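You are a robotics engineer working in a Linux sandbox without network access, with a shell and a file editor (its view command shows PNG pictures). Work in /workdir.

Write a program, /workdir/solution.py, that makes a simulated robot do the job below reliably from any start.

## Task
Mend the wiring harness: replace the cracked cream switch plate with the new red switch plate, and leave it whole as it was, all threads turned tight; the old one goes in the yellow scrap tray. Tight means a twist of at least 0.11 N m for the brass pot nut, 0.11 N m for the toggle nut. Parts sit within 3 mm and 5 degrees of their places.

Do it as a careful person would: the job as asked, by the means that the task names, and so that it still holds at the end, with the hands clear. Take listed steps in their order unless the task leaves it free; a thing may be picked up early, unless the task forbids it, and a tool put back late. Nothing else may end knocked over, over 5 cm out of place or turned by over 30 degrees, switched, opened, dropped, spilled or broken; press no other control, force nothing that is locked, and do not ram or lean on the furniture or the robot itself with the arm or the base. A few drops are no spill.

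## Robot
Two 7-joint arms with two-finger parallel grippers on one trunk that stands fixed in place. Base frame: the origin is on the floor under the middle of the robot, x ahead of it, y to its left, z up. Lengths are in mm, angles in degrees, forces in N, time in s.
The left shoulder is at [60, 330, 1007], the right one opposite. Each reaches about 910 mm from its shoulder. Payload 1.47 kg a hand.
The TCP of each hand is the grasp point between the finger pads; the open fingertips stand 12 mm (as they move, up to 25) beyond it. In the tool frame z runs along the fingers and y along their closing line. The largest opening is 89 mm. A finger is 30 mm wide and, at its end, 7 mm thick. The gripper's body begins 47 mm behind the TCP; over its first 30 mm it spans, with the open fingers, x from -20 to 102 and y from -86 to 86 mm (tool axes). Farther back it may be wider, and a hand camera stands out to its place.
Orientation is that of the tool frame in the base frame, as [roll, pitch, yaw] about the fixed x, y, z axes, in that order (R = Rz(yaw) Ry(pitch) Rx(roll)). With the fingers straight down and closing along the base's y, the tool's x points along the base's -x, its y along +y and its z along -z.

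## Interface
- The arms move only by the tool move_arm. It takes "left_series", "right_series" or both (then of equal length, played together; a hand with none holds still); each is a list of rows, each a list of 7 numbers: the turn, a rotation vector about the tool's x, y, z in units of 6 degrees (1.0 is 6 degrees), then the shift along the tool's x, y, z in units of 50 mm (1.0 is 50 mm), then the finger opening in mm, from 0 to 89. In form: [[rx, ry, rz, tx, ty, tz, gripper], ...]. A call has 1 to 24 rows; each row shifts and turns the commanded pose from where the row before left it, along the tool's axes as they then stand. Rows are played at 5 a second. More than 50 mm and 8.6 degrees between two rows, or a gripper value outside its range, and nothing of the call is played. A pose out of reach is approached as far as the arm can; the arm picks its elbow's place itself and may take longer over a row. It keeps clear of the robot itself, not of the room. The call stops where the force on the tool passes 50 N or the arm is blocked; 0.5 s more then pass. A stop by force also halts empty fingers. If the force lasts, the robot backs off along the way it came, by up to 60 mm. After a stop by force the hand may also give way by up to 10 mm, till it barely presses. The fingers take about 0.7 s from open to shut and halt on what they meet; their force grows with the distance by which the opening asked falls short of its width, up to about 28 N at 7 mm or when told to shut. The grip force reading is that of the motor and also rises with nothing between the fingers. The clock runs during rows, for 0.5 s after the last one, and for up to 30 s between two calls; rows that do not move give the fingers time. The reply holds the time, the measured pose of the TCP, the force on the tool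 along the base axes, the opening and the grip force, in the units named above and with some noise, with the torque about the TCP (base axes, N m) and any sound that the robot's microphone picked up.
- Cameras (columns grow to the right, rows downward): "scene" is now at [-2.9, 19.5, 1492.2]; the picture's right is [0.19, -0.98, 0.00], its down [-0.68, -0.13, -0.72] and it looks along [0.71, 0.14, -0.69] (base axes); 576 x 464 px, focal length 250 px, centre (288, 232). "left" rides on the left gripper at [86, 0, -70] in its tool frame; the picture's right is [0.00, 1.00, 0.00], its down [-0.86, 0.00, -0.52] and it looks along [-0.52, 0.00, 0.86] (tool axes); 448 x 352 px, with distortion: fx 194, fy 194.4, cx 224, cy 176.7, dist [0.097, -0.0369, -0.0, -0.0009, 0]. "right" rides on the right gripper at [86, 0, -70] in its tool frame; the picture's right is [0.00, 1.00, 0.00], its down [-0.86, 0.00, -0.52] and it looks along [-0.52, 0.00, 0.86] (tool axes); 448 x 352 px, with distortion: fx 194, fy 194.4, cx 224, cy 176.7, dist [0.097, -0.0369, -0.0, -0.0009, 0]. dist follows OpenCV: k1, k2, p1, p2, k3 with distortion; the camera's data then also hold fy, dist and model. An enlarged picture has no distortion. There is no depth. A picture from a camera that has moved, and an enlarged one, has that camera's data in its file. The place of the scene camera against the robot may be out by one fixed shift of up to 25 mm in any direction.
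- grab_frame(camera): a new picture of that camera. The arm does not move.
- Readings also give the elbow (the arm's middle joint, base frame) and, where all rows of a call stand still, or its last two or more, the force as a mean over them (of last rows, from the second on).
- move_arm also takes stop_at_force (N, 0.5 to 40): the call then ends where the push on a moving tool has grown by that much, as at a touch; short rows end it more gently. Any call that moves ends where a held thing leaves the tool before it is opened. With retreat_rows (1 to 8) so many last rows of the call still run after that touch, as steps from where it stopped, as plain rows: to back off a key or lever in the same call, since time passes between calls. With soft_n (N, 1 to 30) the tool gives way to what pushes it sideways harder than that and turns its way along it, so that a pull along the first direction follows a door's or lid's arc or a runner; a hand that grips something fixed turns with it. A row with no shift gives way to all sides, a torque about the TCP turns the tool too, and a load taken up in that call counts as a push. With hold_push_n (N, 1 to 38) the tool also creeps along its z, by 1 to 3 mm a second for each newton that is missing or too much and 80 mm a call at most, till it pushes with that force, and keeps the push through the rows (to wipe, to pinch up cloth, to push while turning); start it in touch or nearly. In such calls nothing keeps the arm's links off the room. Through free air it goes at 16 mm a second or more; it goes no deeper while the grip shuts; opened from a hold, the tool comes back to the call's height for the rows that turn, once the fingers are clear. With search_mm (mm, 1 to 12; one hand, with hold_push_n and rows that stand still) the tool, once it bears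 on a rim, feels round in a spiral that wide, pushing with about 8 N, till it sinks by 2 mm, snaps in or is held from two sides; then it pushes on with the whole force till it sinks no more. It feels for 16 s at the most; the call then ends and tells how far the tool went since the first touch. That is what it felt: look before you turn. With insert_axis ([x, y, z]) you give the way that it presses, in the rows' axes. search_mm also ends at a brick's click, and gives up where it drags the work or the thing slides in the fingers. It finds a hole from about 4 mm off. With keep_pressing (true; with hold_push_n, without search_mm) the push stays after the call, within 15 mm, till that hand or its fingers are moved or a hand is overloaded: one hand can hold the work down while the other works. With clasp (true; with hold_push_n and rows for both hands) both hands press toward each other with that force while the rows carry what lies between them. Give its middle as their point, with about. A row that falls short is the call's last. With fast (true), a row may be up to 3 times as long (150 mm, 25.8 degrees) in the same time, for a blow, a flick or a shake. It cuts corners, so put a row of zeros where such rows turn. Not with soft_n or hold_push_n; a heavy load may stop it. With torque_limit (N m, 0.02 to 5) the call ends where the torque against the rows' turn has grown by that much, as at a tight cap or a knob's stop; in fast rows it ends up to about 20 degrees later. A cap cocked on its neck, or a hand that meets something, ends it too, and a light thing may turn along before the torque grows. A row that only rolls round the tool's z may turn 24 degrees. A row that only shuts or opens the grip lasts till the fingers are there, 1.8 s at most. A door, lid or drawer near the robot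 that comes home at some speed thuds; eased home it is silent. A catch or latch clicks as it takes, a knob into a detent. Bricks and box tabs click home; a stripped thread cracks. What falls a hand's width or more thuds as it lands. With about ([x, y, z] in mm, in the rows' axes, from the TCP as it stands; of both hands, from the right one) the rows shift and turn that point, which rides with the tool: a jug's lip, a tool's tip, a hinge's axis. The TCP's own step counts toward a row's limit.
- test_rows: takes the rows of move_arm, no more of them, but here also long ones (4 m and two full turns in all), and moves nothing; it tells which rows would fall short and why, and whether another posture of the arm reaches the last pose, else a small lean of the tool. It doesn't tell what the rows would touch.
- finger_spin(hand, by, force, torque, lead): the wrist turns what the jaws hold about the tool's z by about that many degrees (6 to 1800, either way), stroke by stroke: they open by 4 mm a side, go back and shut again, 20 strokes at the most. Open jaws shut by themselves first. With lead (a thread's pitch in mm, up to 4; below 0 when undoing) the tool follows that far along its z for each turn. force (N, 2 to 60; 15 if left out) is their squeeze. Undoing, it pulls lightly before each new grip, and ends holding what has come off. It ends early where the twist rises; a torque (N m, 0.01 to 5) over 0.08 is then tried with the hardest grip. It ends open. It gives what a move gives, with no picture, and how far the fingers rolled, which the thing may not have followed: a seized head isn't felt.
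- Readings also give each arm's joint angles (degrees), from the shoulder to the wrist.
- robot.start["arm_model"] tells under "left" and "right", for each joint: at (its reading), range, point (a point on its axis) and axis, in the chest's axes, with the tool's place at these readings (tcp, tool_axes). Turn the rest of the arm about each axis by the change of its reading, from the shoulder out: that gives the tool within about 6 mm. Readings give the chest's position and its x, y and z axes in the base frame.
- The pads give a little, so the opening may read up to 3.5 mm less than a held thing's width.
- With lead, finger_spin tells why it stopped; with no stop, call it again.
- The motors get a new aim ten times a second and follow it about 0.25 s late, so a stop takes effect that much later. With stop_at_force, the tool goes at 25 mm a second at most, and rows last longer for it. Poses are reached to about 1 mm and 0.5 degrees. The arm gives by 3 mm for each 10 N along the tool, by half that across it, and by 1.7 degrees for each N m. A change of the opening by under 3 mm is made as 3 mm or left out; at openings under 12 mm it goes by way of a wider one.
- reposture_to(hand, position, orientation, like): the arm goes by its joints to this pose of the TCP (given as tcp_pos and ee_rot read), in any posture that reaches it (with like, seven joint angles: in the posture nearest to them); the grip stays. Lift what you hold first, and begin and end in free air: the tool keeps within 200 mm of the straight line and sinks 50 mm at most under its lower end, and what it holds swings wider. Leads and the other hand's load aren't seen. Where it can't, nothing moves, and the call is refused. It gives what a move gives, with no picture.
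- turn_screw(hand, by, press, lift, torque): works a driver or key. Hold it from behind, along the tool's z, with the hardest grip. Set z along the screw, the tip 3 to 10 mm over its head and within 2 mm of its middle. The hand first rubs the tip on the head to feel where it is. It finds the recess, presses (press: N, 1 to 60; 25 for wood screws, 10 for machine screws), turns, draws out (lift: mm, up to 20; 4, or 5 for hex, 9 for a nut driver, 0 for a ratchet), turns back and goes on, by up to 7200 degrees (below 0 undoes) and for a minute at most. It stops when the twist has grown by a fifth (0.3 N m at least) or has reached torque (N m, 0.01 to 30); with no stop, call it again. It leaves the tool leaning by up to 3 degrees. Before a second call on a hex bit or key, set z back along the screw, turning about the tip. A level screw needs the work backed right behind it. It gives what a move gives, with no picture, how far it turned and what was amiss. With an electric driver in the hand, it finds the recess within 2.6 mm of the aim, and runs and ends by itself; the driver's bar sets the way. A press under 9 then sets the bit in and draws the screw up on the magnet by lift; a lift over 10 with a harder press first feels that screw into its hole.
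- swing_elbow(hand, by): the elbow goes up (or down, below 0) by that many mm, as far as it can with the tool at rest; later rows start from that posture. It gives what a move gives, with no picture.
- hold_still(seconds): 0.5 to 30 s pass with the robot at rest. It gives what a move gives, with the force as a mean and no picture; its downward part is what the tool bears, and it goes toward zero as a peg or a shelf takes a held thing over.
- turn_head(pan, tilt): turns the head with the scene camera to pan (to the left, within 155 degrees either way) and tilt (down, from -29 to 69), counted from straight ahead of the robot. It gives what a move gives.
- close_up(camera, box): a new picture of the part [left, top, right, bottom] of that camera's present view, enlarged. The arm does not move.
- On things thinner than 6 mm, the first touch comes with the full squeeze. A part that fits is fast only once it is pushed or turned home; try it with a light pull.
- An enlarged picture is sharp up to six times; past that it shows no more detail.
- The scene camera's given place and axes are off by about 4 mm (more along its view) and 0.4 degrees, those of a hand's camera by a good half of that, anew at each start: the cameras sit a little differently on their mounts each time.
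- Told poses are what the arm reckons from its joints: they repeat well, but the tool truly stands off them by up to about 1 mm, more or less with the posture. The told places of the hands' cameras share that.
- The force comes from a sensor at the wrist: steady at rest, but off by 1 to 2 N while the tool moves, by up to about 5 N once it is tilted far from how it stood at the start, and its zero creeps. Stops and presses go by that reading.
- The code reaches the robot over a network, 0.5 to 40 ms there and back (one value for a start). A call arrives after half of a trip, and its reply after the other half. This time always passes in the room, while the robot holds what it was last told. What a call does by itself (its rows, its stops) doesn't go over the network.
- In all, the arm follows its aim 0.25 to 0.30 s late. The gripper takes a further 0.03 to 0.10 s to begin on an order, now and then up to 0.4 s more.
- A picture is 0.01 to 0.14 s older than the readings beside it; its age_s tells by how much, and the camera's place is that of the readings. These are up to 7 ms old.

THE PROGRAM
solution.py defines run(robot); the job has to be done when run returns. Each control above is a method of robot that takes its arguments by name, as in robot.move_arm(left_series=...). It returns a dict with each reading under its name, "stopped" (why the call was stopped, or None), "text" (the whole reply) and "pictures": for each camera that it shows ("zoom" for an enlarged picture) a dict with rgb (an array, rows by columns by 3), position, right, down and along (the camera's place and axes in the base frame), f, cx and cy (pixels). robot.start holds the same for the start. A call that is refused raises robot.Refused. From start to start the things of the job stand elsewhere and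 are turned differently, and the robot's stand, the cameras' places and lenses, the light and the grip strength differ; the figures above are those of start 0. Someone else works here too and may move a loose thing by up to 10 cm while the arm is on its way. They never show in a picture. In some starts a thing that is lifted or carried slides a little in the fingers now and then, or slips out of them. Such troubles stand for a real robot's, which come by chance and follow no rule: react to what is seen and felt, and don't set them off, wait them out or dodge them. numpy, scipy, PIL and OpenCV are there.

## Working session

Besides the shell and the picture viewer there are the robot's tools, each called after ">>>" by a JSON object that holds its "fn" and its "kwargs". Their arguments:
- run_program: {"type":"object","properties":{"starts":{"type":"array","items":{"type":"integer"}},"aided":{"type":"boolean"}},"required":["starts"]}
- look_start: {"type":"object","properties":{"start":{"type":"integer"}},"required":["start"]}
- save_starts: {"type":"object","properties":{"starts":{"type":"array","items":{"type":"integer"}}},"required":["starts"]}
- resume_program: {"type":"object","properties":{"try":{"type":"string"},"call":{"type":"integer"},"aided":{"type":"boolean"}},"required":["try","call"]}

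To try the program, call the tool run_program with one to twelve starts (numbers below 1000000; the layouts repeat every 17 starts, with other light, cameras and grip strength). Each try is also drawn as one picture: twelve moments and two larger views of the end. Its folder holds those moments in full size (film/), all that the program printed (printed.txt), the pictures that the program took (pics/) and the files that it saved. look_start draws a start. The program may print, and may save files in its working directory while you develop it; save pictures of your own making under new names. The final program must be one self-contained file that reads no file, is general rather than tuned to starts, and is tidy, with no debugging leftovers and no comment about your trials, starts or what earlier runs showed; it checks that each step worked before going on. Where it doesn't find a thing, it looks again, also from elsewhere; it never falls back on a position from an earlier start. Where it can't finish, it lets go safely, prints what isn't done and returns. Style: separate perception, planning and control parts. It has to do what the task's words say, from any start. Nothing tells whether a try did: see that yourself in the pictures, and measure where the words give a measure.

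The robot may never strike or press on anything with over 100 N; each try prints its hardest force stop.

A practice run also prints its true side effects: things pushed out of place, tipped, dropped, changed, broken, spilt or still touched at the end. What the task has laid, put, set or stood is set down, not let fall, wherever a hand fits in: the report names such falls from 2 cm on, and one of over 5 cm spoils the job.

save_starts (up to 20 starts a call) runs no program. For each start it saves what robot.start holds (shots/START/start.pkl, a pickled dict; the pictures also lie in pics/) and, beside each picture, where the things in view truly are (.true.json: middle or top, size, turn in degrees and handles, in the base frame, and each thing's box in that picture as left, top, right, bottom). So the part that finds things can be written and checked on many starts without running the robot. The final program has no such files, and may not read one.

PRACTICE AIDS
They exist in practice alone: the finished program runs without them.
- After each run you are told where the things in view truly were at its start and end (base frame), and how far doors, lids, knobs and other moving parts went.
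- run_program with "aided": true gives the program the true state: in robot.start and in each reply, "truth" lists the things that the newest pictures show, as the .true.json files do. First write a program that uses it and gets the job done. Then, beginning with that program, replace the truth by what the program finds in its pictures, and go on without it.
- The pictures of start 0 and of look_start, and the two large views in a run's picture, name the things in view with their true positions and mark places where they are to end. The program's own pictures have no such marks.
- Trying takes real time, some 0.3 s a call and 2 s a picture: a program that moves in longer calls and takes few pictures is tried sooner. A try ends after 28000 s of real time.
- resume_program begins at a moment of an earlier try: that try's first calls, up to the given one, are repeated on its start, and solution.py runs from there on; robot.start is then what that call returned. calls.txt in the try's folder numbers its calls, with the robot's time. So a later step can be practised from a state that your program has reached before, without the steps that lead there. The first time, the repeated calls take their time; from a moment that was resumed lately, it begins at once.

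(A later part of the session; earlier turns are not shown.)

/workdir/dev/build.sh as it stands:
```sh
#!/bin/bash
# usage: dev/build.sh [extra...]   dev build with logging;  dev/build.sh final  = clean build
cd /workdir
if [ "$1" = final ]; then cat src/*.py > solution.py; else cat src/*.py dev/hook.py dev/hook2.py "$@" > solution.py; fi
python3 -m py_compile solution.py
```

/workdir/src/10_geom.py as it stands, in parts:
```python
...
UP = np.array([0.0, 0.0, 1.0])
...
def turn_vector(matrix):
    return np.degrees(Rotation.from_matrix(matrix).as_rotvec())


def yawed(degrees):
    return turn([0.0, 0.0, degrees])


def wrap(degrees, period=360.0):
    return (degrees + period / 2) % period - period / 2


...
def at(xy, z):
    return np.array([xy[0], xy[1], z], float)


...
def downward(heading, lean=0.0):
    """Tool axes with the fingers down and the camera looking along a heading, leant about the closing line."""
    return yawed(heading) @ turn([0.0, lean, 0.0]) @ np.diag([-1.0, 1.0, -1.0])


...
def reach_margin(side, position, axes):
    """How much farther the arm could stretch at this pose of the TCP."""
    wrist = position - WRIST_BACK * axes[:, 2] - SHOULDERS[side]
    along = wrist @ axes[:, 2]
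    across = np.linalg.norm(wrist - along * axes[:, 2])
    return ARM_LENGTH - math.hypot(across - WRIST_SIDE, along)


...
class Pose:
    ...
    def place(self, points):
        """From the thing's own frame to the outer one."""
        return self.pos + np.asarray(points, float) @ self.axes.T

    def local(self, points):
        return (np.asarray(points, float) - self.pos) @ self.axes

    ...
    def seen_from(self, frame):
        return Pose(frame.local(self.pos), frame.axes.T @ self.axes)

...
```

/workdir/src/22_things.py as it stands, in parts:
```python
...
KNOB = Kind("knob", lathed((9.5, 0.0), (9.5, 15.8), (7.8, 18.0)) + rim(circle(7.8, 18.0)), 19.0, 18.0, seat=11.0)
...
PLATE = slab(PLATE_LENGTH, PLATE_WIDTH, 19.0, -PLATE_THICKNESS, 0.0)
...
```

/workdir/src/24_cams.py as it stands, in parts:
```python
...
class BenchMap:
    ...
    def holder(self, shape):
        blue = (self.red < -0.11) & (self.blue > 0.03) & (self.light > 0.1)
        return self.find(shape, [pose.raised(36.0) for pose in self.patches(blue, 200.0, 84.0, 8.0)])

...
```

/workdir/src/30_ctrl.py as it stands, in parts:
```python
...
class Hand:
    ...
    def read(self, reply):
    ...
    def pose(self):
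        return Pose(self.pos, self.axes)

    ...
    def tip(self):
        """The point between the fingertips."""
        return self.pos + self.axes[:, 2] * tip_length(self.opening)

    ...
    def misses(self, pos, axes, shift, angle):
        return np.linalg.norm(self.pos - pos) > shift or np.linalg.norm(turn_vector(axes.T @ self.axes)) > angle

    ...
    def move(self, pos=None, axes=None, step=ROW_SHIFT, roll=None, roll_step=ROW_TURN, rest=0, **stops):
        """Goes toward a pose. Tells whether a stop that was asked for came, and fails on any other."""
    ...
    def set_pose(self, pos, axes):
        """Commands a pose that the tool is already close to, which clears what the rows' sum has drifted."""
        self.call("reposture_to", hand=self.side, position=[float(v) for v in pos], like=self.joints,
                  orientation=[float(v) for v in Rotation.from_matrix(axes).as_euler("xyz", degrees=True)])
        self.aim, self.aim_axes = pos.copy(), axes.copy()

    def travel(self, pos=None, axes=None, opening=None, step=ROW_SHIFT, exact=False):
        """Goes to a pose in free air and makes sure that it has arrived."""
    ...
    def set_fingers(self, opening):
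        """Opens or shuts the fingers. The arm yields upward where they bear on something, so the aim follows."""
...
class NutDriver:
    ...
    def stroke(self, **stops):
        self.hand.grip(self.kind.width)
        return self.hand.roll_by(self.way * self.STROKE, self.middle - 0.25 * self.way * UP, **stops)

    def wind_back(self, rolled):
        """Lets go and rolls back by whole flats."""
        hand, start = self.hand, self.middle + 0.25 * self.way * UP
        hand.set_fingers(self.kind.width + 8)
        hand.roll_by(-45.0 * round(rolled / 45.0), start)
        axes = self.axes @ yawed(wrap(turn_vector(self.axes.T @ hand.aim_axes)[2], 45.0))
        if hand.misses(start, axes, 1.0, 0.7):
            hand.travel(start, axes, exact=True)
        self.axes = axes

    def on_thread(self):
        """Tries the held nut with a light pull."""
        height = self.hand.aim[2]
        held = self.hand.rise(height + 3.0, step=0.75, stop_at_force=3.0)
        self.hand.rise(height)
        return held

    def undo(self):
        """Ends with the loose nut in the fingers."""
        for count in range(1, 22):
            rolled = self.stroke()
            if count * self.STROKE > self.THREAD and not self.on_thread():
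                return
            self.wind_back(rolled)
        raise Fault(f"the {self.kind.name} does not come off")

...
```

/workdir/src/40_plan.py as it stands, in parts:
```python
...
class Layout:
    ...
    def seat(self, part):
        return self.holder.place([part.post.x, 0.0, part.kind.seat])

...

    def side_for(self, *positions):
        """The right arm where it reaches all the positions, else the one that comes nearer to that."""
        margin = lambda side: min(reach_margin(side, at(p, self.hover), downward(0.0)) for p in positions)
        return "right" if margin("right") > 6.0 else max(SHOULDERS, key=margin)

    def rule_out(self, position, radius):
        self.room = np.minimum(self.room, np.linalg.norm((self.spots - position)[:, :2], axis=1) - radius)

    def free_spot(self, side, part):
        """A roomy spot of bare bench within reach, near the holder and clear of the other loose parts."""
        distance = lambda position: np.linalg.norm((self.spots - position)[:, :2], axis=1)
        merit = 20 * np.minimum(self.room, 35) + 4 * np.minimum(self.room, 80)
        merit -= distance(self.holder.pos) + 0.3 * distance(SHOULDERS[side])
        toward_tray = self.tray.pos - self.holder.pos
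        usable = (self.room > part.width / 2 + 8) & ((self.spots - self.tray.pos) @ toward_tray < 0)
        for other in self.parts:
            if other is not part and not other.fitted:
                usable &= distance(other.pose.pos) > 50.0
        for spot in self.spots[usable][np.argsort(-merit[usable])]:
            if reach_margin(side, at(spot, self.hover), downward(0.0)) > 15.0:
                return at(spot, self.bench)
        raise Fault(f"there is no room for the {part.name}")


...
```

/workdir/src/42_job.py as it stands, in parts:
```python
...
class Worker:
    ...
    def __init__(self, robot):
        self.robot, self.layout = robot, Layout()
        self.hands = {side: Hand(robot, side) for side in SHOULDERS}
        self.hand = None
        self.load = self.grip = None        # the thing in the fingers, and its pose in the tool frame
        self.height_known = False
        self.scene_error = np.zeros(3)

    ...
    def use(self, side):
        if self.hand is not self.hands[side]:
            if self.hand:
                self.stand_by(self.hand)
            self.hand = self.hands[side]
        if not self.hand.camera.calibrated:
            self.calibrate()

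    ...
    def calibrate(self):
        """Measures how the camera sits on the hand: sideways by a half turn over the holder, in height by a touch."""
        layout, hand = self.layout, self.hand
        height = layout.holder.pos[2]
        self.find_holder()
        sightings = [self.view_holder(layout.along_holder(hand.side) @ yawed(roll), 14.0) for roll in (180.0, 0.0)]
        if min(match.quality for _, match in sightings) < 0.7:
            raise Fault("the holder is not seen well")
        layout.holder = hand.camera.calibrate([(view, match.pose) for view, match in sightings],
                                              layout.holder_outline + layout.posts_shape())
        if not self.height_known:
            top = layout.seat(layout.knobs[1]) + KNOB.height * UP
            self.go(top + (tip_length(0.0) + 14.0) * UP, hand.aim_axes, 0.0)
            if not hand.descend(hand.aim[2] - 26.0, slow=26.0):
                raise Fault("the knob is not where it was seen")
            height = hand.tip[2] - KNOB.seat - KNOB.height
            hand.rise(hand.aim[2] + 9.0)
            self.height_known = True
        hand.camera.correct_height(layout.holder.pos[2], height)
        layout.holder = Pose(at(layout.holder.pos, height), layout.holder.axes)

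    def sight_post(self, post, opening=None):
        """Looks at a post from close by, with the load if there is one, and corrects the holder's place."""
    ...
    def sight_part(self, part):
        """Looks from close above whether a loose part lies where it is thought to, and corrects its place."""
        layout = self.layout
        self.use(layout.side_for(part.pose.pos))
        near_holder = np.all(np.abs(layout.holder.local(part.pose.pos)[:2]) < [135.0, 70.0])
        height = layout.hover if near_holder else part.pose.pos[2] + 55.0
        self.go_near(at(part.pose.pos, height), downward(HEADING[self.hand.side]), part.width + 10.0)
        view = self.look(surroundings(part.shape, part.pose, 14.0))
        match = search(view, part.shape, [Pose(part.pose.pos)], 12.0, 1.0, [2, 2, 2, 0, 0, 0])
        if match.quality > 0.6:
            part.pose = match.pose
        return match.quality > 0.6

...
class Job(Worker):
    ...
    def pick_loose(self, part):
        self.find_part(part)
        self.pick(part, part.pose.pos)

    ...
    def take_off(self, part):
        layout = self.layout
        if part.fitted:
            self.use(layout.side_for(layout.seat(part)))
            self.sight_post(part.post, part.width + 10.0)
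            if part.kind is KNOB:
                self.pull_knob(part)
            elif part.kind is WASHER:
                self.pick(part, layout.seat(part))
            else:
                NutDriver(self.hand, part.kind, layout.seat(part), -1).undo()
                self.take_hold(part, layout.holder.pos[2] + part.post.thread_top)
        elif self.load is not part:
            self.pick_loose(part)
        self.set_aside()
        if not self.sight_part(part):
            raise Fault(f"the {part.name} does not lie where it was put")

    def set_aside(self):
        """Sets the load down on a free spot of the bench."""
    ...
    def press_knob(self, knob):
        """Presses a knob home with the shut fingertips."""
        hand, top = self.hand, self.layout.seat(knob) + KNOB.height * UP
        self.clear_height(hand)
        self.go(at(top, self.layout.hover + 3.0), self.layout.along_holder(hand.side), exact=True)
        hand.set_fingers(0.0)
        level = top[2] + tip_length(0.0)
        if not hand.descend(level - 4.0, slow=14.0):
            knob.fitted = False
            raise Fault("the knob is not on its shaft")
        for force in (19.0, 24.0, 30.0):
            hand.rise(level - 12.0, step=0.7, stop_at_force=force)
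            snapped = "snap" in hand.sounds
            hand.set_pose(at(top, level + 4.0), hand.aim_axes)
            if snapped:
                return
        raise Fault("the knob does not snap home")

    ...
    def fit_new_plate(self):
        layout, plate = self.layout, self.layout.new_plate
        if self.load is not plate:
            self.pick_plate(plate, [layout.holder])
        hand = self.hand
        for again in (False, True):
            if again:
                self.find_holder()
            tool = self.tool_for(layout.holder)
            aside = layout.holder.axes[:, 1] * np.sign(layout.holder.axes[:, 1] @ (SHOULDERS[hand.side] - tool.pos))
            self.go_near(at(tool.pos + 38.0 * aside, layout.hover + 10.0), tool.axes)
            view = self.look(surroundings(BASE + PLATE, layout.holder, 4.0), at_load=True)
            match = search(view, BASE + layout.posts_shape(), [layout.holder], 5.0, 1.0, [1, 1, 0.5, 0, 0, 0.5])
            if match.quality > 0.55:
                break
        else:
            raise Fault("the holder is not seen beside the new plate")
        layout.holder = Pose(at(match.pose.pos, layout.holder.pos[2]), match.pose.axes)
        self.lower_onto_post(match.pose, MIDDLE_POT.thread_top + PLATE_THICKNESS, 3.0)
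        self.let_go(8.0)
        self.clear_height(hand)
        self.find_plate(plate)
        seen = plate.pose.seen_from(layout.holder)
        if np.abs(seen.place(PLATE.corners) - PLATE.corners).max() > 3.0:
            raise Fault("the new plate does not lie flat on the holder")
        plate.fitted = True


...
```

```bash
cd /workdir && python3 - <<'EOF'
def sub(f,*pairs):
    s=open(f).read()
    for a,b in pairs:
        assert s.count(a)>=1,(f,a)
        s=s.replace(a,b)
    open(f,'w').write(s)
s=open('src/30_ctrl.py').read()
a=s.index("    def wind_back");b=s.index("    def on_thread")
s=s[:a]+'''    def wind_back(self):
        """Lets go and rolls back by whole flats."""
        hand, start = self.hand, self.middle + 0.25 * self.way * UP
        axes = self.axes @ yawed(wrap(turn_vector(self.axes.T @ hand.aim_axes)[2], 45.0))
        hand.set_fingers(self.kind.width + 8)
        hand.move(start, axes, roll_step=hand.ROW_ROLL)
        if hand.misses(start, axes, 1.0, 0.7):
            hand.travel(exact=True)

'''+s[b:]
s=s.replace("self.wind_back(rolled)","self.wind_back()").replace("            rolled = self.stroke()\n","            self.stroke()\n")
open('src/30_ctrl.py','w').write(s)
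s=open('src/40_plan.py').read()
a=s.index("    def side_for");b=s.index("    def rule_out")
s=s[:a]+'''    def margin(self, side, position):
        return reach_margin(side, at(position, self.hover), downward(0.0))

    def side_for(self, *positions):
        """The arm that reaches the first position and, if it can be, the next; the right one by choice."""
        return max(("right", "left"), key=lambda side: [min(self.margin(side, p), 5.0) for p in positions])

'''+s[b:]
s=s.replace("if reach_margin(side, at(spot, self.hover), downward(0.0)) > 15.0:","if min(self.margin(side, spot), self.margin(later_side, spot)) > 15.0:")
s=s.replace("        toward_tray = ","        later_side = self.side_for(self.seat(part)) if part in self.parts else side\n        toward_tray = ")
open('src/40_plan.py','w').write(s)
sub('src/42_job.py',
("self.use(layout.side_for(part.pose.pos))","self.use(layout.side_for(part.pose.pos, layout.seat(part)))"),
("self.height_known = False","self.felt_height = None             # of the fitted plate"),
("        height = layout.holder.pos[2]\n",""),
("if not self.height_known:","if self.felt_height is None:"),
("            height = hand.tip[2] - KNOB.seat","            self.felt_height = hand.tip[2] - KNOB.seat"),
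("            self.height_known = True\n",""),
("layout.holder.pos[2], height)","layout.holder.pos[2], self.felt_height)"),
("at(layout.holder.pos, height)","at(layout.holder.pos, self.felt_height)"),
("""        seen = plate.pose.seen_from(layout.holder)
        if np.abs(seen.place(PLATE.corners) - PLATE.corners).max() > 3.0:""","""        corners = layout.holder.local(plate.pose.place(PLATE.corners))
        if np.any(np.abs(corners).max(axis=0) > np.abs(PLATE.corners).max(axis=0) + 2.5):"""),
("""                self.pick_loose(part)
            self.sight_post(part.post)
""","""                self.pick_loose(part)
            if self.hand.side != layout.side_for(layout.seat(part), self.hand.pos):
                self.set_aside()
                self.pick_loose(part)
            self.sight_post(part.post)
"""),
("""            snapped = "snap" in hand.sounds
            hand.set_pose(at(top, level + 4.0), hand.aim_axes)
            if snapped:""","""            sounds = hand.sounds
            hand.set_pose(at(top, level + 4.0), hand.aim_axes)
            if "snap" in sounds + hand.sounds:"""),
("if self.hand.side != layout.side_for(layout.seat(part), self.hand.pos):","if layout.margin(self.hand.side, layout.seat(part)) < 3.0:"),
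)
EOF
dev/build.sh
```

```text
(no output)
```

>>> {"fn": "run_program", "kwargs": {"starts": [4,9,12,6], "aided": true}}

```text
start 4: the program ran to its end; ended at 125 s after 93 calls; force stops 0; side effects: none; picture: runs/023_start4/film.png
truly, at the start (base frame, mm): new red switch plate middle [590.0, -75.0, 916.0], turned -78.0 degrees; black dress washer middle [490.0, -60.0, 946.0], turned -90.0 degrees; black dress washer middle [490.0, -114.0, 946.0], turned -90.0 degrees; dome knob middle [490.0, -60.0, 964.0], turned -90.0 degrees; dome knob middle [490.0, -114.0, 964.0], turned -90.0 degrees; toggle nut middle [490.0, -4.0, 947.0], turned -90.0 degrees; cracked cream switch plate middle [490.0, -60.0, 943.0], turned -90.0 degrees; scrap top [536.0, 127.0, 904.0], turned -77.0 degrees; yellow scrap tray middle [536.0, 127.0, 912.0], turned -77.0 degrees; harness holder middle [490.0, -60.0, 935.0], turned -90.0 degrees; peg board middle [552.0, -238.0, 910.0], turned -90.0 degrees; plate rest middle [616.0, -69.0, 907.0], turned -78.0 degrees
truly, at the end (base frame, mm): new red switch plate middle [590.0, -75.0, 916.0], turned -78.0 degrees; black dress washer middle [490.0, -60.0, 946.0], turned -90.0 degrees; black dress washer middle [490.0, -114.0, 946.0], turned -90.0 degrees; dome knob middle [542.0, -378.0, 909.0], turned -90.0 degrees; dome knob middle [491.0, -378.0, 909.0], turned -90.0 degrees; toggle nut middle [490.0, -4.0, 947.0], turned -90.0 degrees; cracked cream switch plate middle [490.0, -60.0, 943.0], turned -90.0 degrees; scrap top [536.0, 127.0, 904.0], turned -77.0 degrees; pliers middle [722.0, -570.0, 908.0], turned -98.0 degrees; cross screwdriver middle [830.0, -570.0, 915.0], turned -84.0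 degrees; old bridge plate middle [740.0, -350.0, 906.0], turned -78.0 degrees; steel parts dish middle [760.0, -790.0, 921.0], turned -90.0 degrees; kitchen scale tare button middle [924.0, -645.0, 919.0], slid to -0.0 (shut 0.0, open 2.0); peg winder handle middle [970.0, -725.0, 934.0], turned to 0.0 degrees (shut 0.0, open 360.0); kitchen scale middle [1010.0, -590.0, 909.0], turned -90.0 degrees; peg board middle [552.0, -238.0, 910.0], turned -90.0 degrees
truly, parts that move: buffing wheel turns from 0 (shut) to 360 (open) degrees: 0 at the start, 0 to 0 on the way, 0 at the end; cleaner start key slides from 0 (shut) to 2 (open) mm: -0 at the start, -0 to -0 on the way, -0 at the end; cleaner lid turns from 0 (shut) to 105 (open) degrees: -0 at the start, -0 to -0 on the way, -0 at the end; peg winder handle turns from 0 (shut) to 360 (open) degrees: 0 at the start, 0 to 0 on the way, 0 at the end; kitchen scale tare button slides from 0 (shut) to 2 (open) mm: -0 at the start, -0 to -0 on the way, -0 at the end
55 take off a knob: the knob does not lie where it was put
EXC KeyError('yaw') 1551

start 9: the program ran to its end; ended at 400 s after 249 calls; force stops 0; side effects: sp ring is still touched; picture: runs/023_start9/film.png
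truly, at the start (base frame, mm): new red switch plate middle [726.0, -8.0, 916.0], turned -94.0 degrees; black dress washer middle [640.0, -10.0, 946.0], turned -90.0 degrees; black dress washer middle [640.0, -64.0, 946.0], turned -90.0 degrees; dome knob middle [640.0, -10.0, 964.0], turned -90.0 degrees; dome knob middle [640.0, -64.0, 964.0], turned -90.0 degrees; toggle nut middle [640.0, 46.0, 947.0], turned -90.0 degrees; cracked cream switch plate middle [640.0, -10.0, 943.0], turned -90.0 degrees; scrap top [683.0, 174.0, 904.0], turned -84.0 degrees; harness holder middle [640.0, -10.0, 935.0], turned -90.0 degrees; yellow scrap tray middle [683.0, 174.0, 912.0], turned -84.0 degrees; peg board middle [702.0, -188.0, 910.0], turned -90.0 degrees
truly, at the end (base frame, mm): new red switch plate middle [726.0, -8.0, 916.0], turned -94.0 degrees; black dress washer middle [640.0, -10.0, 946.0], turned -90.0 degrees; brass pot nut middle [694.0, -374.0, 902.0], turned -67.0 degrees; dome knob middle [694.0, -320.0, 909.0], turned -90.0 degrees; brass pot nut middle [643.0, -374.0, 902.0], turned -68.0 degrees; dome knob middle [642.0, -321.0, 909.0], turned -90.0 degrees; toggle nut middle [639.0, 45.0, 990.0], turned 4.0 degrees; cracked cream switch plate middle [640.0, -10.0, 943.0], turned -90.0 degrees; scrap top [683.0, 174.0, 904.0], turned -84.0 degrees; harness holder middle [640.0, -10.0, 935.0], turned -90.0 degrees; plate rest middle [752.0, -9.0, 907.0], turned -94.0 degrees; yellow scrap tray middle [683.0, 174.0, 912.0], turned -84.0 degrees; peg board middle [702.0, -188.0, 910.0], turned -90.0 degrees; dull control plate middle [890.0, 80.0, 901.0], turned -95.0 degrees; water beaker middle [950.0, -120.0, 960.0], turned -90.0 degrees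; old bridge plate middle [890.0, -300.0, 906.0], turned -78.0 degrees
247 take off a toggle nut: there is no room for the toggle nut
249 take off a toggle nut: there is no room for the toggle nut
249 take off a toggle nut: there is no room for the toggle nut
249 take off a toggle nut: there is no room for the toggle nut
249 take off a toggle nut: there is no room for the toggle nut
249 withdraw: there is no room for the toggle nut
249 withdraw: there is no room for the toggle nut
249 withdraw: there is no room for the toggle nut
249 withdraw: there is no room for the toggle nut
249 withdraw: there is no room for the toggle nut
249 Not done: take off a toggle nut; take off a washer; take off a washer; lay the old plate in the tray; fit the new plate; put back a washer; put back a washer; put back a brass pot nut; put back a brass pot nut; put back a toggle nut; put back a knob; put back a knob
clock 400.4

start 12: the program ran to its end; ended at 3036 s after 3174 calls; force stops 0; side effects: none; picture: runs/023_start12/film.png
truly, at the start (base frame, mm): new red switch plate middle [652.0, -17.0, 916.0], turned -77.0 degrees; black dress washer middle [540.0, -10.0, 946.0], turned -90.0 degrees; black dress washer middle [540.0, -64.0, 946.0], turned -90.0 degrees; dome knob middle [540.0, -10.0, 964.0], turned -90.0 degrees; dome knob middle [540.0, -64.0, 964.0], turned -90.0 degrees; toggle nut middle [540.0, 46.0, 947.0], turned -90.0 degrees; cracked cream switch plate middle [540.0, -10.0, 943.0], turned -90.0 degrees; scrap top [624.0, 157.0, 904.0], turned -91.0 degrees; harness holder middle [540.0, -10.0, 935.0], turned -90.0 degrees; peg board middle [602.0, -188.0, 910.0], turned -90.0 degrees; yellow scrap tray middle [624.0, 157.0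, 912.0], turned -91.0 degrees; plate rest middle [677.0, -12.0, 907.0], turned -77.0 degrees
truly, at the end (base frame, mm): new red switch plate middle [543.0, -11.0, 943.0], turned -92.0 degrees; black dress washer middle [543.0, -11.0, 946.0], turned -85.0 degrees; black dress washer middle [542.0, -65.0, 946.0], turned -95.0 degrees; brass pot nut middle [543.0, -11.0, 951.0], turned -116.0 degrees; dome knob middle [543.0, -11.0, 964.0], turned -89.0 degrees; dome knob middle [541.0, -65.0, 964.0], turned -91.0 degrees; toggle nut middle [544.0, 45.0, 947.0], turned -100.0 degrees; cracked cream switch plate middle [624.0, 159.0, 905.0], turned -1.0 degrees; scrap top [624.0, 157.0, 904.0], turned -91.0 degrees
truly, parts that move: buffing wheel turns from 0 (shut) to 360 (open) degrees: 0 at the start, 0 to 0 on the way, 0 at the end; cleaner lid turns from 0 (shut) to 105 (open) degrees: -0 at the start, -0 to -0 on the way, -0 at the end
359 put back a washer: the fingers do not get down round the washer
393 put back a washer: the fingers do not get down round the washer
434 put back a brass pot nut: the fingers do not get down round the brass pot nut
444 put back a brass pot nut: the fingers do not get down round the brass pot nut
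461 put back a brass pot nut: it slipped out of the fingers
1199 put back a brass pot nut: the brass pot nut does not get tight
1304 brass pot nut: tight with 0.14 N m
2027 put back a brass pot nut: the brass pot nut does not get tight
2550 brass pot nut: tight with 0.14 N m
3064 toggle nut: tight with 0.15 N m
3109 put back a knob: the fingers do not get down round the knob
3118 put back a knob: the fingers do not get down round the knob
3128 put back a knob: the fingers do not get down round the knob
3174 Done.
clock 3035.9

start 6: the program ran to its end; ended at 186 s after 145 calls; force stops 0; side effects: none; picture: runs/023_start6/film.png
truly, at the start (base frame, mm): new red switch plate middle [744.0, -71.0, 916.0], turned -83.0 degrees; black dress washer middle [640.0, -60.0, 946.0], turned -90.0 degrees; black dress washer middle [640.0, -114.0, 946.0], turned -90.0 degrees; dome knob middle [640.0, -60.0, 964.0], turned -90.0 degrees; dome knob middle [640.0, -114.0, 964.0], turned -90.0 degrees; toggle nut middle [640.0, -4.0, 947.0], turned -90.0 degrees; cracked cream switch plate middle [640.0, -60.0, 943.0], turned -90.0 degrees; scrap top [702.0, 116.0, 904.0], turned -90.0 degrees
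truly, at the end (base frame, mm): new red switch plate middle [744.0, -71.0, 916.0], turned -83.0 degrees; black dress washer middle [640.0, -60.0, 946.0], turned -90.0 degrees; dome knob middle [640.0, -60.0, 964.0], turned -90.0 degrees; dome knob middle [647.0, -377.0, 909.0], turned -91.0 degrees; toggle nut middle [640.0, -4.0, 947.0], turned -90.0 degrees; cracked cream switch plate middle [640.0, -60.0, 943.0], turned -90.0 degrees; scrap top [702.0, 116.0, 904.0], turned -90.0 degrees
truly, parts that move: buffing wheel turns from 0 (shut) to 360 (open) degrees: 0 at the start, 0 to 0 on the way, 0 at the end
34 take off a knob: the knob does not lie where it was put
62 take off a knob: the knob does not lie where it was put
90 take off a knob: the knob does not lie where it was put
111 take off a knob: the knob does not lie where it was put
140 take off a knob: the knob does not lie where it was put
145 Not done: take off a knob; take off a knob; take off a brass pot nut; take off a brass pot nut; take off a toggle nut; take off a washer; take off a washer; lay the old plate in the tray; fit the new plate; put back a washer; put back a washer; put back a brass pot nut; put back a brass pot nut; put back a toggle nut; put back a knob; put back a knob
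clock 185.7
```

```bash
cd /workdir && wc -l src/*.py dev/*.py && cat src/00_head.py src/10_geom.py
```

```text
    23 src/00_head.py
   115 src/10_geom.py
   210 src/20_perc.py
    82 src/22_things.py
   138 src/24_cams.py
   261 src/30_ctrl.py
   137 src/40_plan.py
   496 src/42_job.py
   108 dev/base.py
    20 dev/e1.py
    52 dev/e10.py
    55 dev/e11.py
    50 dev/e12.py
    30 dev/e13.py
    26 dev/e14.py
    35 dev/e15.py
    38 dev/e2.py
    21 dev/e3.py
    33 dev/e4.py
    13 dev/e5.py
    22 dev/e6.py
    35 dev/e7.py
    45 dev/e8.py
    35 dev/e9.py
    48 dev/hook.py
    41 dev/hook2.py
    31 dev/lib.py
    32 dev/mock.py
    11 dev/mont.py
   131 dev/old_30_ctrl.py
    11 dev/pm.py
    22 dev/reach.py
    13 dev/t1.py
  2420 total
"""Replaces the cracked switch plate of a wiring harness with the new one.

Lengths are in mm, angles in degrees, forces in N, torques in N m; places are in the robot's base frame.
The file has four parts: geometry, perception, control and planning.
"""
import itertools
import math
from dataclasses import dataclass, field

import cv2
import numpy as np
from scipy import ndimage
from scipy.spatial import ConvexHull
from scipy.spatial.transform import Rotation


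class Fault(Exception):
    """A step did not work."""


class Slipped(Fault):
    """The held part is no longer in the fingers."""


# ======================================================================================================
# Geometry
# ======================================================================================================

UP = np.array([0.0, 0.0, 1.0])
SHOULDERS = {"left": np.array([60.0, 330.0, 1007.0]), "right": np.array([60.0, -330.0, 1007.0])}
ARM_LENGTH = 649.0                  # shoulder to wrist centre, stretched
WRIST_BACK, WRIST_SIDE = 247.0, 76.0  # wrist centre behind and beside the TCP
WIDE_OPEN = 89.0


def turn(vector):
    """The rotation matrix of a rotation vector in degrees."""
    return Rotation.from_rotvec(np.radians(vector)).as_matrix()


def turn_vector(matrix):
    return np.degrees(Rotation.from_matrix(matrix).as_rotvec())


def yawed(degrees):
    return turn([0.0, 0.0, degrees])


def wrap(degrees, period=360.0):
    return (degrees + period / 2) % period - period / 2


def unit(vector):
    return vector / np.linalg.norm(vector, axis=-1, keepdims=True)


def at(xy, z):
    return np.array([xy[0], xy[1], z], float)


def bearing(vector):
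    return math.degrees(math.atan2(vector[1], vector[0]))


def downward(heading, lean=0.0):
    """Tool axes with the fingers down and the camera looking along a heading, leant about the closing line."""
    return yawed(heading) @ turn([0.0, lean, 0.0]) @ np.diag([-1.0, 1.0, -1.0])


def heading_of(axes):
    return bearing(axes[:, 1]) - 90.0


def tip_length(opening):
    """How far the fingertips stand beyond the TCP: the fingers swing on 55 mm links."""
    return math.sqrt(55.0 ** 2 - (opening / 2 - 9.0) ** 2) - 30.0


def reach_margin(side, position, axes):
    """How much farther the arm could stretch at this pose of the TCP."""
    wrist = position - WRIST_BACK * axes[:, 2] - SHOULDERS[side]
    along = wrist @ axes[:, 2]
    across = np.linalg.norm(wrist - along * axes[:, 2])
    return ARM_LENGTH - math.hypot(across - WRIST_SIDE, along)


def wrist_roll(side, position, heading):
    """About how far the wrist is rolled clockwise from the middle of its range."""
    return wrap(bearing(position - SHOULDERS[side]) - heading - 180.0)


def within_reach(side, position, axes, margin=15.0):
    """The position, drawn toward the shoulder as far as needed."""
    position = np.array(position, float)
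    inward = unit(at(SHOULDERS[side] - position, 0.0))
    while reach_margin(side, position, axes) < margin:
        position += 2.0 * inward
    return position


@dataclass
class Pose:
    pos: np.ndarray
    axes: np.ndarray = field(default_factory=lambda: np.eye(3))

    def place(self, points):
        """From the thing's own frame to the outer one."""
        return self.pos + np.asarray(points, float) @ self.axes.T

    def local(self, points):
        return (np.asarray(points, float) - self.pos) @ self.axes

    def carrying(self, inner):
        return Pose(self.place(inner.pos), self.axes @ inner.axes)

    def seen_from(self, frame):
        return Pose(frame.local(self.pos), frame.axes.T @ self.axes)

    def inverse(self):
        return Pose(np.zeros(3)).seen_from(self)

    def raised(self, height):
        return Pose(self.pos + height * UP, self.axes)

    def turned(self, degrees):
        return Pose(self.pos, self.axes @ yawed(degrees))

    def nudged(self, change):
        """Shifted and turned along and about its own axes."""
        return Pose(self.place(change[:3]), self.axes @ turn(change[3:]))

    @property
    def yaw(self):
        return bearing(self.axes[:, 0])

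    @property
    def tilt(self):
        return math.degrees(math.acos(np.clip(self.axes[2, 2], -1.0, 1.0)))
```

```bash
cd /workdir && cat src/20_perc.py src/22_things.py
```

```text
# ======================================================================================================
# Perception: matching shapes to the edges in a picture
# ======================================================================================================

def circle(radius, z, x=0.0, corners=48):
    angle = np.linspace(0.0, 2 * math.pi, corners, endpoint=False)
    return np.stack([x + radius * np.cos(angle), radius * np.sin(angle), np.full(corners, float(z))], axis=1)


def rounded_rectangle(length, width, radius, z):
    points = circle(radius, z) @ yawed(3.75).T
    points[:, :2] += np.sign(points[:, :2]) * [length / 2 - radius, width / 2 - radius]
    return points


@dataclass
class Shape:
    """Convex bodies and sharp rims, as (points, is a body). A body hides what is listed before it."""
    layers: list = field(default_factory=list)

    def __add__(self, other):
        return Shape(self.layers + other.layers)

    def placed(self, pose):
        return Shape([(pose.place(points), solid) for points, solid in self.layers])

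    @property
    def bodies(self):
        return [points for points, solid in self.layers if solid]

    @property
    def corners(self):
        return np.vstack([points for points, _ in self.layers])

    def contour(self, eye, spacing):
        """Points along the edges that are seen from the eye, with their directions."""
        along = unit(self.corners.mean(axis=0) - eye)
        across = np.linalg.svd(along[None])[2][1:]
        flatten = lambda points: 1000 * (points - eye) @ across.T / ((points - eye) @ along)[:, None]
        points, directions = np.zeros((0, 3)), np.zeros((0, 3))
        for loop, solid in self.layers:
            if solid:
                loop = loop[cv2.convexHull(flatten(loop).astype(np.float32), returnPoints=False)[:, 0]]
                planes = ConvexHull(flatten(loop)).equations
                seen = (flatten(points) @ planes[:, :2].T + planes[:, 2]).max(axis=1) > 2.0
                points, directions = points[seen], directions[seen]
            sides = np.roll(loop, -1, axis=0) - loop
            ends = np.cumsum(np.linalg.norm(sides, axis=1))
            marks = np.linspace(0.0, ends[-1], max(16, int(ends[-1] / spacing)), endpoint=False)
            side = np.searchsorted(ends, marks, side="right")
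            points = np.vstack([points, loop[side] + sides[side] - unit(sides[side]) * (ends[side] - marks)[:, None]])
            directions = np.vstack([directions, unit(sides[side])])
        return points, directions


def slab(length, width, radius, bottom, top):
    return Shape([(np.vstack([rounded_rectangle(length, width, radius, z) for z in (bottom, top)]), True)])


def lathed(*profile):
    """A round body, from the (radius, height) corners of its profile."""
    return Shape([(np.vstack([circle(radius, z) for radius, z in profile]), True)])


def rim(points):
    return Shape([(points, False)])


class View:
    """A picture with the place of its camera."""

    def __init__(self, picture):
        self.rgb = np.asarray(picture["rgb"], np.float32)
        self.eye = Pose(np.array(picture["position"], float),
                        np.array([picture[name] for name in ("right", "down", "along")], float).T)
        self.focal, self.centre = picture["f"], np.array([picture["cx"], picture["cy"]], float) - 0.5
        self.size = np.array(self.rgb.shape[1::-1])
        self.free = np.pad(np.ones(self.size[::-1] - 4, np.uint8), 2)
        self.fields = {}

    def project(self, points):
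        local = self.eye.local(points)
        return self.centre + self.focal * local[..., :2] / np.maximum(local[..., 2:], 1.0)

    def pixel_size(self, point):
        return max(self.eye.local(point)[2], 20.0) / self.focal

    def hide(self, shape):
        """Leaves out of all matching what lies behind a shape."""
        for body in shape.bodies:
            cv2.fillConvexPoly(self.free, cv2.convexHull(self.project(body).round().astype(np.int32)), 0)

    def shows(self, pixels):
        index = np.clip(np.round(pixels), 0, self.size - 1).astype(int)
        return self.free[index[..., 1], index[..., 0]] > 0

    @staticmethod
    def sample(image, pixels):
        pixels = pixels.astype(np.float32)
        return cv2.remap(image, pixels[..., 0], pixels[..., 1], cv2.INTER_LINEAR)

    def edge_lines(self, shape, pose, spacing):
        """The shape's contour points in its own frame, their pixels and the normals there."""
        points, directions = shape.contour(pose.local(self.eye.pos), spacing * self.pixel_size(pose.pos))
        pixels = self.project(pose.place(points))
        along = unit(self.project(pose.place(points + 0.1 * directions)) - pixels + 1e-9)
        return points, pixels, along[:, ::-1] * [1.0, -1.0]

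    def edge_field(self, blur):
        """The direction of the edges as a doubled angle, of length near one on any clear edge, however faint."""
        if blur not in self.fields:
            smooth = cv2.GaussianBlur(self.rgb, None, blur)
            dx, dy = cv2.Sobel(smooth, -1, 1, 0), cv2.Sobel(smooth, -1, 0, 1)
            xx, yy, xy = (dx * dx).sum(axis=2), (dy * dy).sum(axis=2), (dx * dy).sum(axis=2)
            texture = 6.0 * np.percentile(xx + yy, 35) + 30.0
            self.fields[blur] = np.dstack([xx - yy, 2 * xy]) * (self.free / (xx + yy + texture))[..., None]
        return self.fields[blur]

    def agreement(self, pixels, normals, blur=1.0):
        """How well the edges run along contours, up to one. The last but one axis runs along a contour."""
        doubled = np.stack([normals[:, 0] ** 2 - normals[:, 1] ** 2, 2 * normals[:, 0] * normals[:, 1]], axis=-1)
        shown = np.maximum(self.shows(pixels).sum(axis=-1), 0.4 * len(normals))
        return (self.sample(self.edge_field(blur), pixels) * doubled).sum(axis=(-1, -2)) / shown

    def nearest_edges(self, pixels, normals, reach):
        """How far along each normal the nearest clear edge lies; NaN where there is none."""
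        steps = np.arange(-reach - 1.0, reach + 1.01, 0.5)
        lines = pixels[:, None] + steps[:, None] * normals[:, None]
        aside = normals[:, None, ::-1] * [1.0, -1.0]
        smooth = cv2.GaussianBlur(self.rgb, None, 0.7)
        colours = sum(self.sample(smooth, lines + k * aside) for k in (-1.5, 0.0, 1.5)) / 3
        slope = np.linalg.norm(colours[:, 2:] - colours[:, :-2], axis=2)
        before, here, after = slope[:, :-2], slope[:, 1:-1], slope[:, 2:]
        peaks = (here >= before) & (here > after) & (here > 1.5 + 0.02 * colours.mean(axis=(1, 2))[:, None])
        offsets = steps[2:-2] + 0.25 * (before - after) / np.minimum(before - 2 * here + after, -1e-6)
        merit = np.where(peaks, np.sqrt(here) * np.exp(-(steps[2:-2] / reach) ** 2), 0.0)
        best = merit.argmax(axis=1)
        return np.where(peaks.any(axis=1) & self.shows(pixels), offsets[np.arange(len(best)), best], np.nan)


@dataclass
class Match:
    pose: Pose
    quality: float


def rate(view, shape, pose):
    _, pixels, normals = view.edge_lines(shape, pose, 3.0)
    return Match(pose, float(view.agreement(pixels[None], normals)[0]))


def best_of(matches):
    return max(matches, key=lambda match: match.quality)


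def scan(view, shape, poses, reach, step):
    """Slides a shape in its own plane round each of the poses, and returns where it matches best from each."""
    ticks = step * np.arange(-round(reach / step), round(reach / step) + 1)
    shifts = np.array([[x, y, 0.0] for x in ticks for y in ticks])
    matches = []
    for pose in poses:
        points, _, normals = view.edge_lines(shape, pose, 4.0)
        blur = round(max(0.8, 0.5 * step / view.pixel_size(pose.pos)) * 2) / 2
        moved = shifts @ pose.axes.T
        agreement = view.agreement(view.project(pose.place(points) + moved[:, None]), normals, blur)
        matches.append(Match(Pose(pose.pos + moved[agreement.argmax()], pose.axes), float(agreement.max())))
    return matches


def align(views, shape, poses, leeway, reach=5.0):
    """Finds the change that lays a shape's contours on the edges in several pictures.

    poses(change) gives the shape's pose for each view; leeway tells how large each part of the change may be.
    """
    leeway = np.asarray(leeway, float)
    change, ones = np.zeros(len(leeway)), np.eye(len(leeway))
    for width in (reach, reach, 0.6 * reach + 0.8, 2.5, 2.0, 2.0):
        varied = [poses((change + 0.01 * one) * leeway) for one in ones]
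        offsets, slopes = [], []
        for k, (view, pose) in enumerate(zip(views, poses(change * leeway))):
            points, pixels, normals = view.edge_lines(shape, pose, 3.0)
            offsets.append(view.nearest_edges(pixels, normals, width))
            slopes.append(np.stack([((view.project(other[k].place(points)) - pixels) * normals).sum(axis=1) / 0.01
                                    for other in varied], axis=1))
        found = np.isfinite(np.concatenate(offsets))
        offsets, slopes = np.concatenate(offsets)[found], np.vstack(slopes)[found]
        step = np.zeros(len(leeway))
        for scale in np.geomspace(0.6 * width, 0.25 * width, 5):
            weights = 0.5 / (1 + ((offsets - slopes @ step) / scale) ** 2) ** 2
            step = np.linalg.solve(slopes.T @ (weights[:, None] * slopes) + ones, slopes.T @ (weights * offsets) - change)
        change += step
    return change * leeway


def fit(view, shape, pose, leeway, reach=5.0):
    """Corrects a pose that may be off by the leeway along and about its own axes."""
    return rate(view, shape, pose.nudged(align([view], shape, lambda change: [pose.nudged(change)], leeway, reach)))


def search(view, shape, poses, reach, step, leeway):
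    """The best match within reach of any of the poses."""
    count = math.ceil(reach / (12 * step))
    ticks = (2 * np.arange(count) + 1 - count) * reach / count
    tiles = [pose.nudged([x, y, 0, 0, 0, 0]) for pose in poses for x in ticks for y in ticks]
    rough = sorted(scan(view, shape, tiles, reach / count, step), key=lambda match: -match.quality)[:4]
    pixels = float(np.clip(1.5 * step / view.pixel_size(poses[0].pos), 4.0, 10.0))
    return best_of(fit(view, shape, match.pose, leeway, pixels) for match in rough
                   if match.quality >= rough[0].quality - 0.15)


# ======================================================================================================
# Perception: the things of the job
# ======================================================================================================

BENCH_HEIGHT = 900.0        # the first guess; the hands measure it


@dataclass(eq=False)
class Kind:
    """A kind of small round part. Its frame lies in the middle of its underside."""
    name: str
    shape: Shape
    width: float
    height: float
    seat: float             # of its underside over the plate
    pitch: float = 0.0      # of its thread


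def ring(name, width, height, bore, bevel, seat, pitch=0.0):
    radius = width / 2
    body = lathed((radius - bevel, 0.0), (radius, bevel), (radius, height - bevel), (radius - bevel, height))
    rims = rim(circle(bore / 2, height - 0.7 * bevel)) + rim(circle(radius - 0.6 * bevel, height - 0.4 * bevel))
    return Kind(name, body + rims, width, height, seat, pitch)


WASHER = ring("washer", 26.0, 4.0, 10.8, 0.5, seat=0.0)
POT_NUT = ring("brass pot nut", 17.0, 5.0, 10.1, 0.5, seat=4.0, pitch=0.8)
TOGGLE_NUT = ring("toggle nut", 20.2, 6.0, 12.1, 0.7, seat=0.0, pitch=1.0)
KNOB = Kind("knob", lathed((9.5, 0.0), (9.5, 15.8), (7.8, 18.0)) + rim(circle(7.8, 18.0)), 19.0, 18.0, seat=11.0)

# The holder's frame lies in the middle of the plate's top, with x toward the toggle switch.
PLATE_LENGTH, PLATE_WIDTH, PLATE_THICKNESS, PLATE_HEIGHT = 170.0, 38.0, 2.0, 44.0
PLATE = slab(PLATE_LENGTH, PLATE_WIDTH, 19.0, -PLATE_THICKNESS, 0.0)
BASE = slab(200.0, 84.0, 5.0, -PLATE_HEIGHT, -36.0)
SHAFT = lathed((3.0, 9.0), (3.0, 21.2), (2.2, 22.0)) + rim(circle(2.2, 22.0))
LEVER = lathed((2.6, 13.5), (4.0, 22.8), (2.5, 26.0))
TRAY_FLOOR, REST_HEIGHT = 4.0, 17.0
TRAY = slab(208.0, 84.0, 8.0, 0.0, 24.0) + rim(rounded_rectangle(202.0, 78.0, 6.0, 24.0))


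@dataclass(eq=False)
class Post:
    """A threaded bushing on the holder, with the shaft or lever that stands out of it."""
    x: float
    radius: float
    thread_top: float
    stem: Shape
    top: float

    @property
    def frame(self):
        return Pose(np.array([self.x, 0.0, 0.0]))

    def shape(self, kinds):
        """How the post looks with these kinds of parts on it, in the holder's frame."""
        shape, covered = Shape(), 0.0
        for kind in sorted(kinds, key=lambda kind: kind.seat):
            shape += kind.shape.placed(Pose(kind.seat * UP))
            covered = kind.seat + kind.height
        if covered < self.thread_top:
            shape += lathed((self.radius, covered), (self.radius, self.thread_top - 0.2))
        return (shape + self.stem if covered < self.top else shape).placed(self.frame)


END_POT, MIDDLE_POT = Post(-54.0, 4.75, 9.0, SHAFT, 22.0), Post(0.0, 4.75, 9.0, SHAFT, 22.0)
TOGGLE = Post(56.0, 5.85, 6.0, LEVER, 26.0)
POSTS = (END_POT, MIDDLE_POT, TOGGLE)
HOLES = sum((rim(circle(post.radius + 0.5, 0.0, post.x)) for post in POSTS), Shape())


def gripper_shape(opening):
    """The fingers with their links and the gripper's body, in the tool frame."""
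    box = lambda xs, ys, zs: np.array(list(itertools.product(xs, ys, zs)), float)
    tip, inner = tip_length(opening), opening / 2
    layers = [(box((-20, 50), (-86, 86), (-47, -48)), True)]
    for side in (np.array([1, 1, 1]), np.array([1, -1, 1])):
        end = box((-15.5, 15.5), (inner - 0.6, inner + 8), (tip + 0.5, tip - 25))
        link = np.vstack([box((-15.5, 15.5), (inner, inner + 22), (tip - 20,)), box((-20, 20), (inner, 70), (-47,))])
        layers += [(end * side, True), (link * side, True)]
    return Shape(layers)
```

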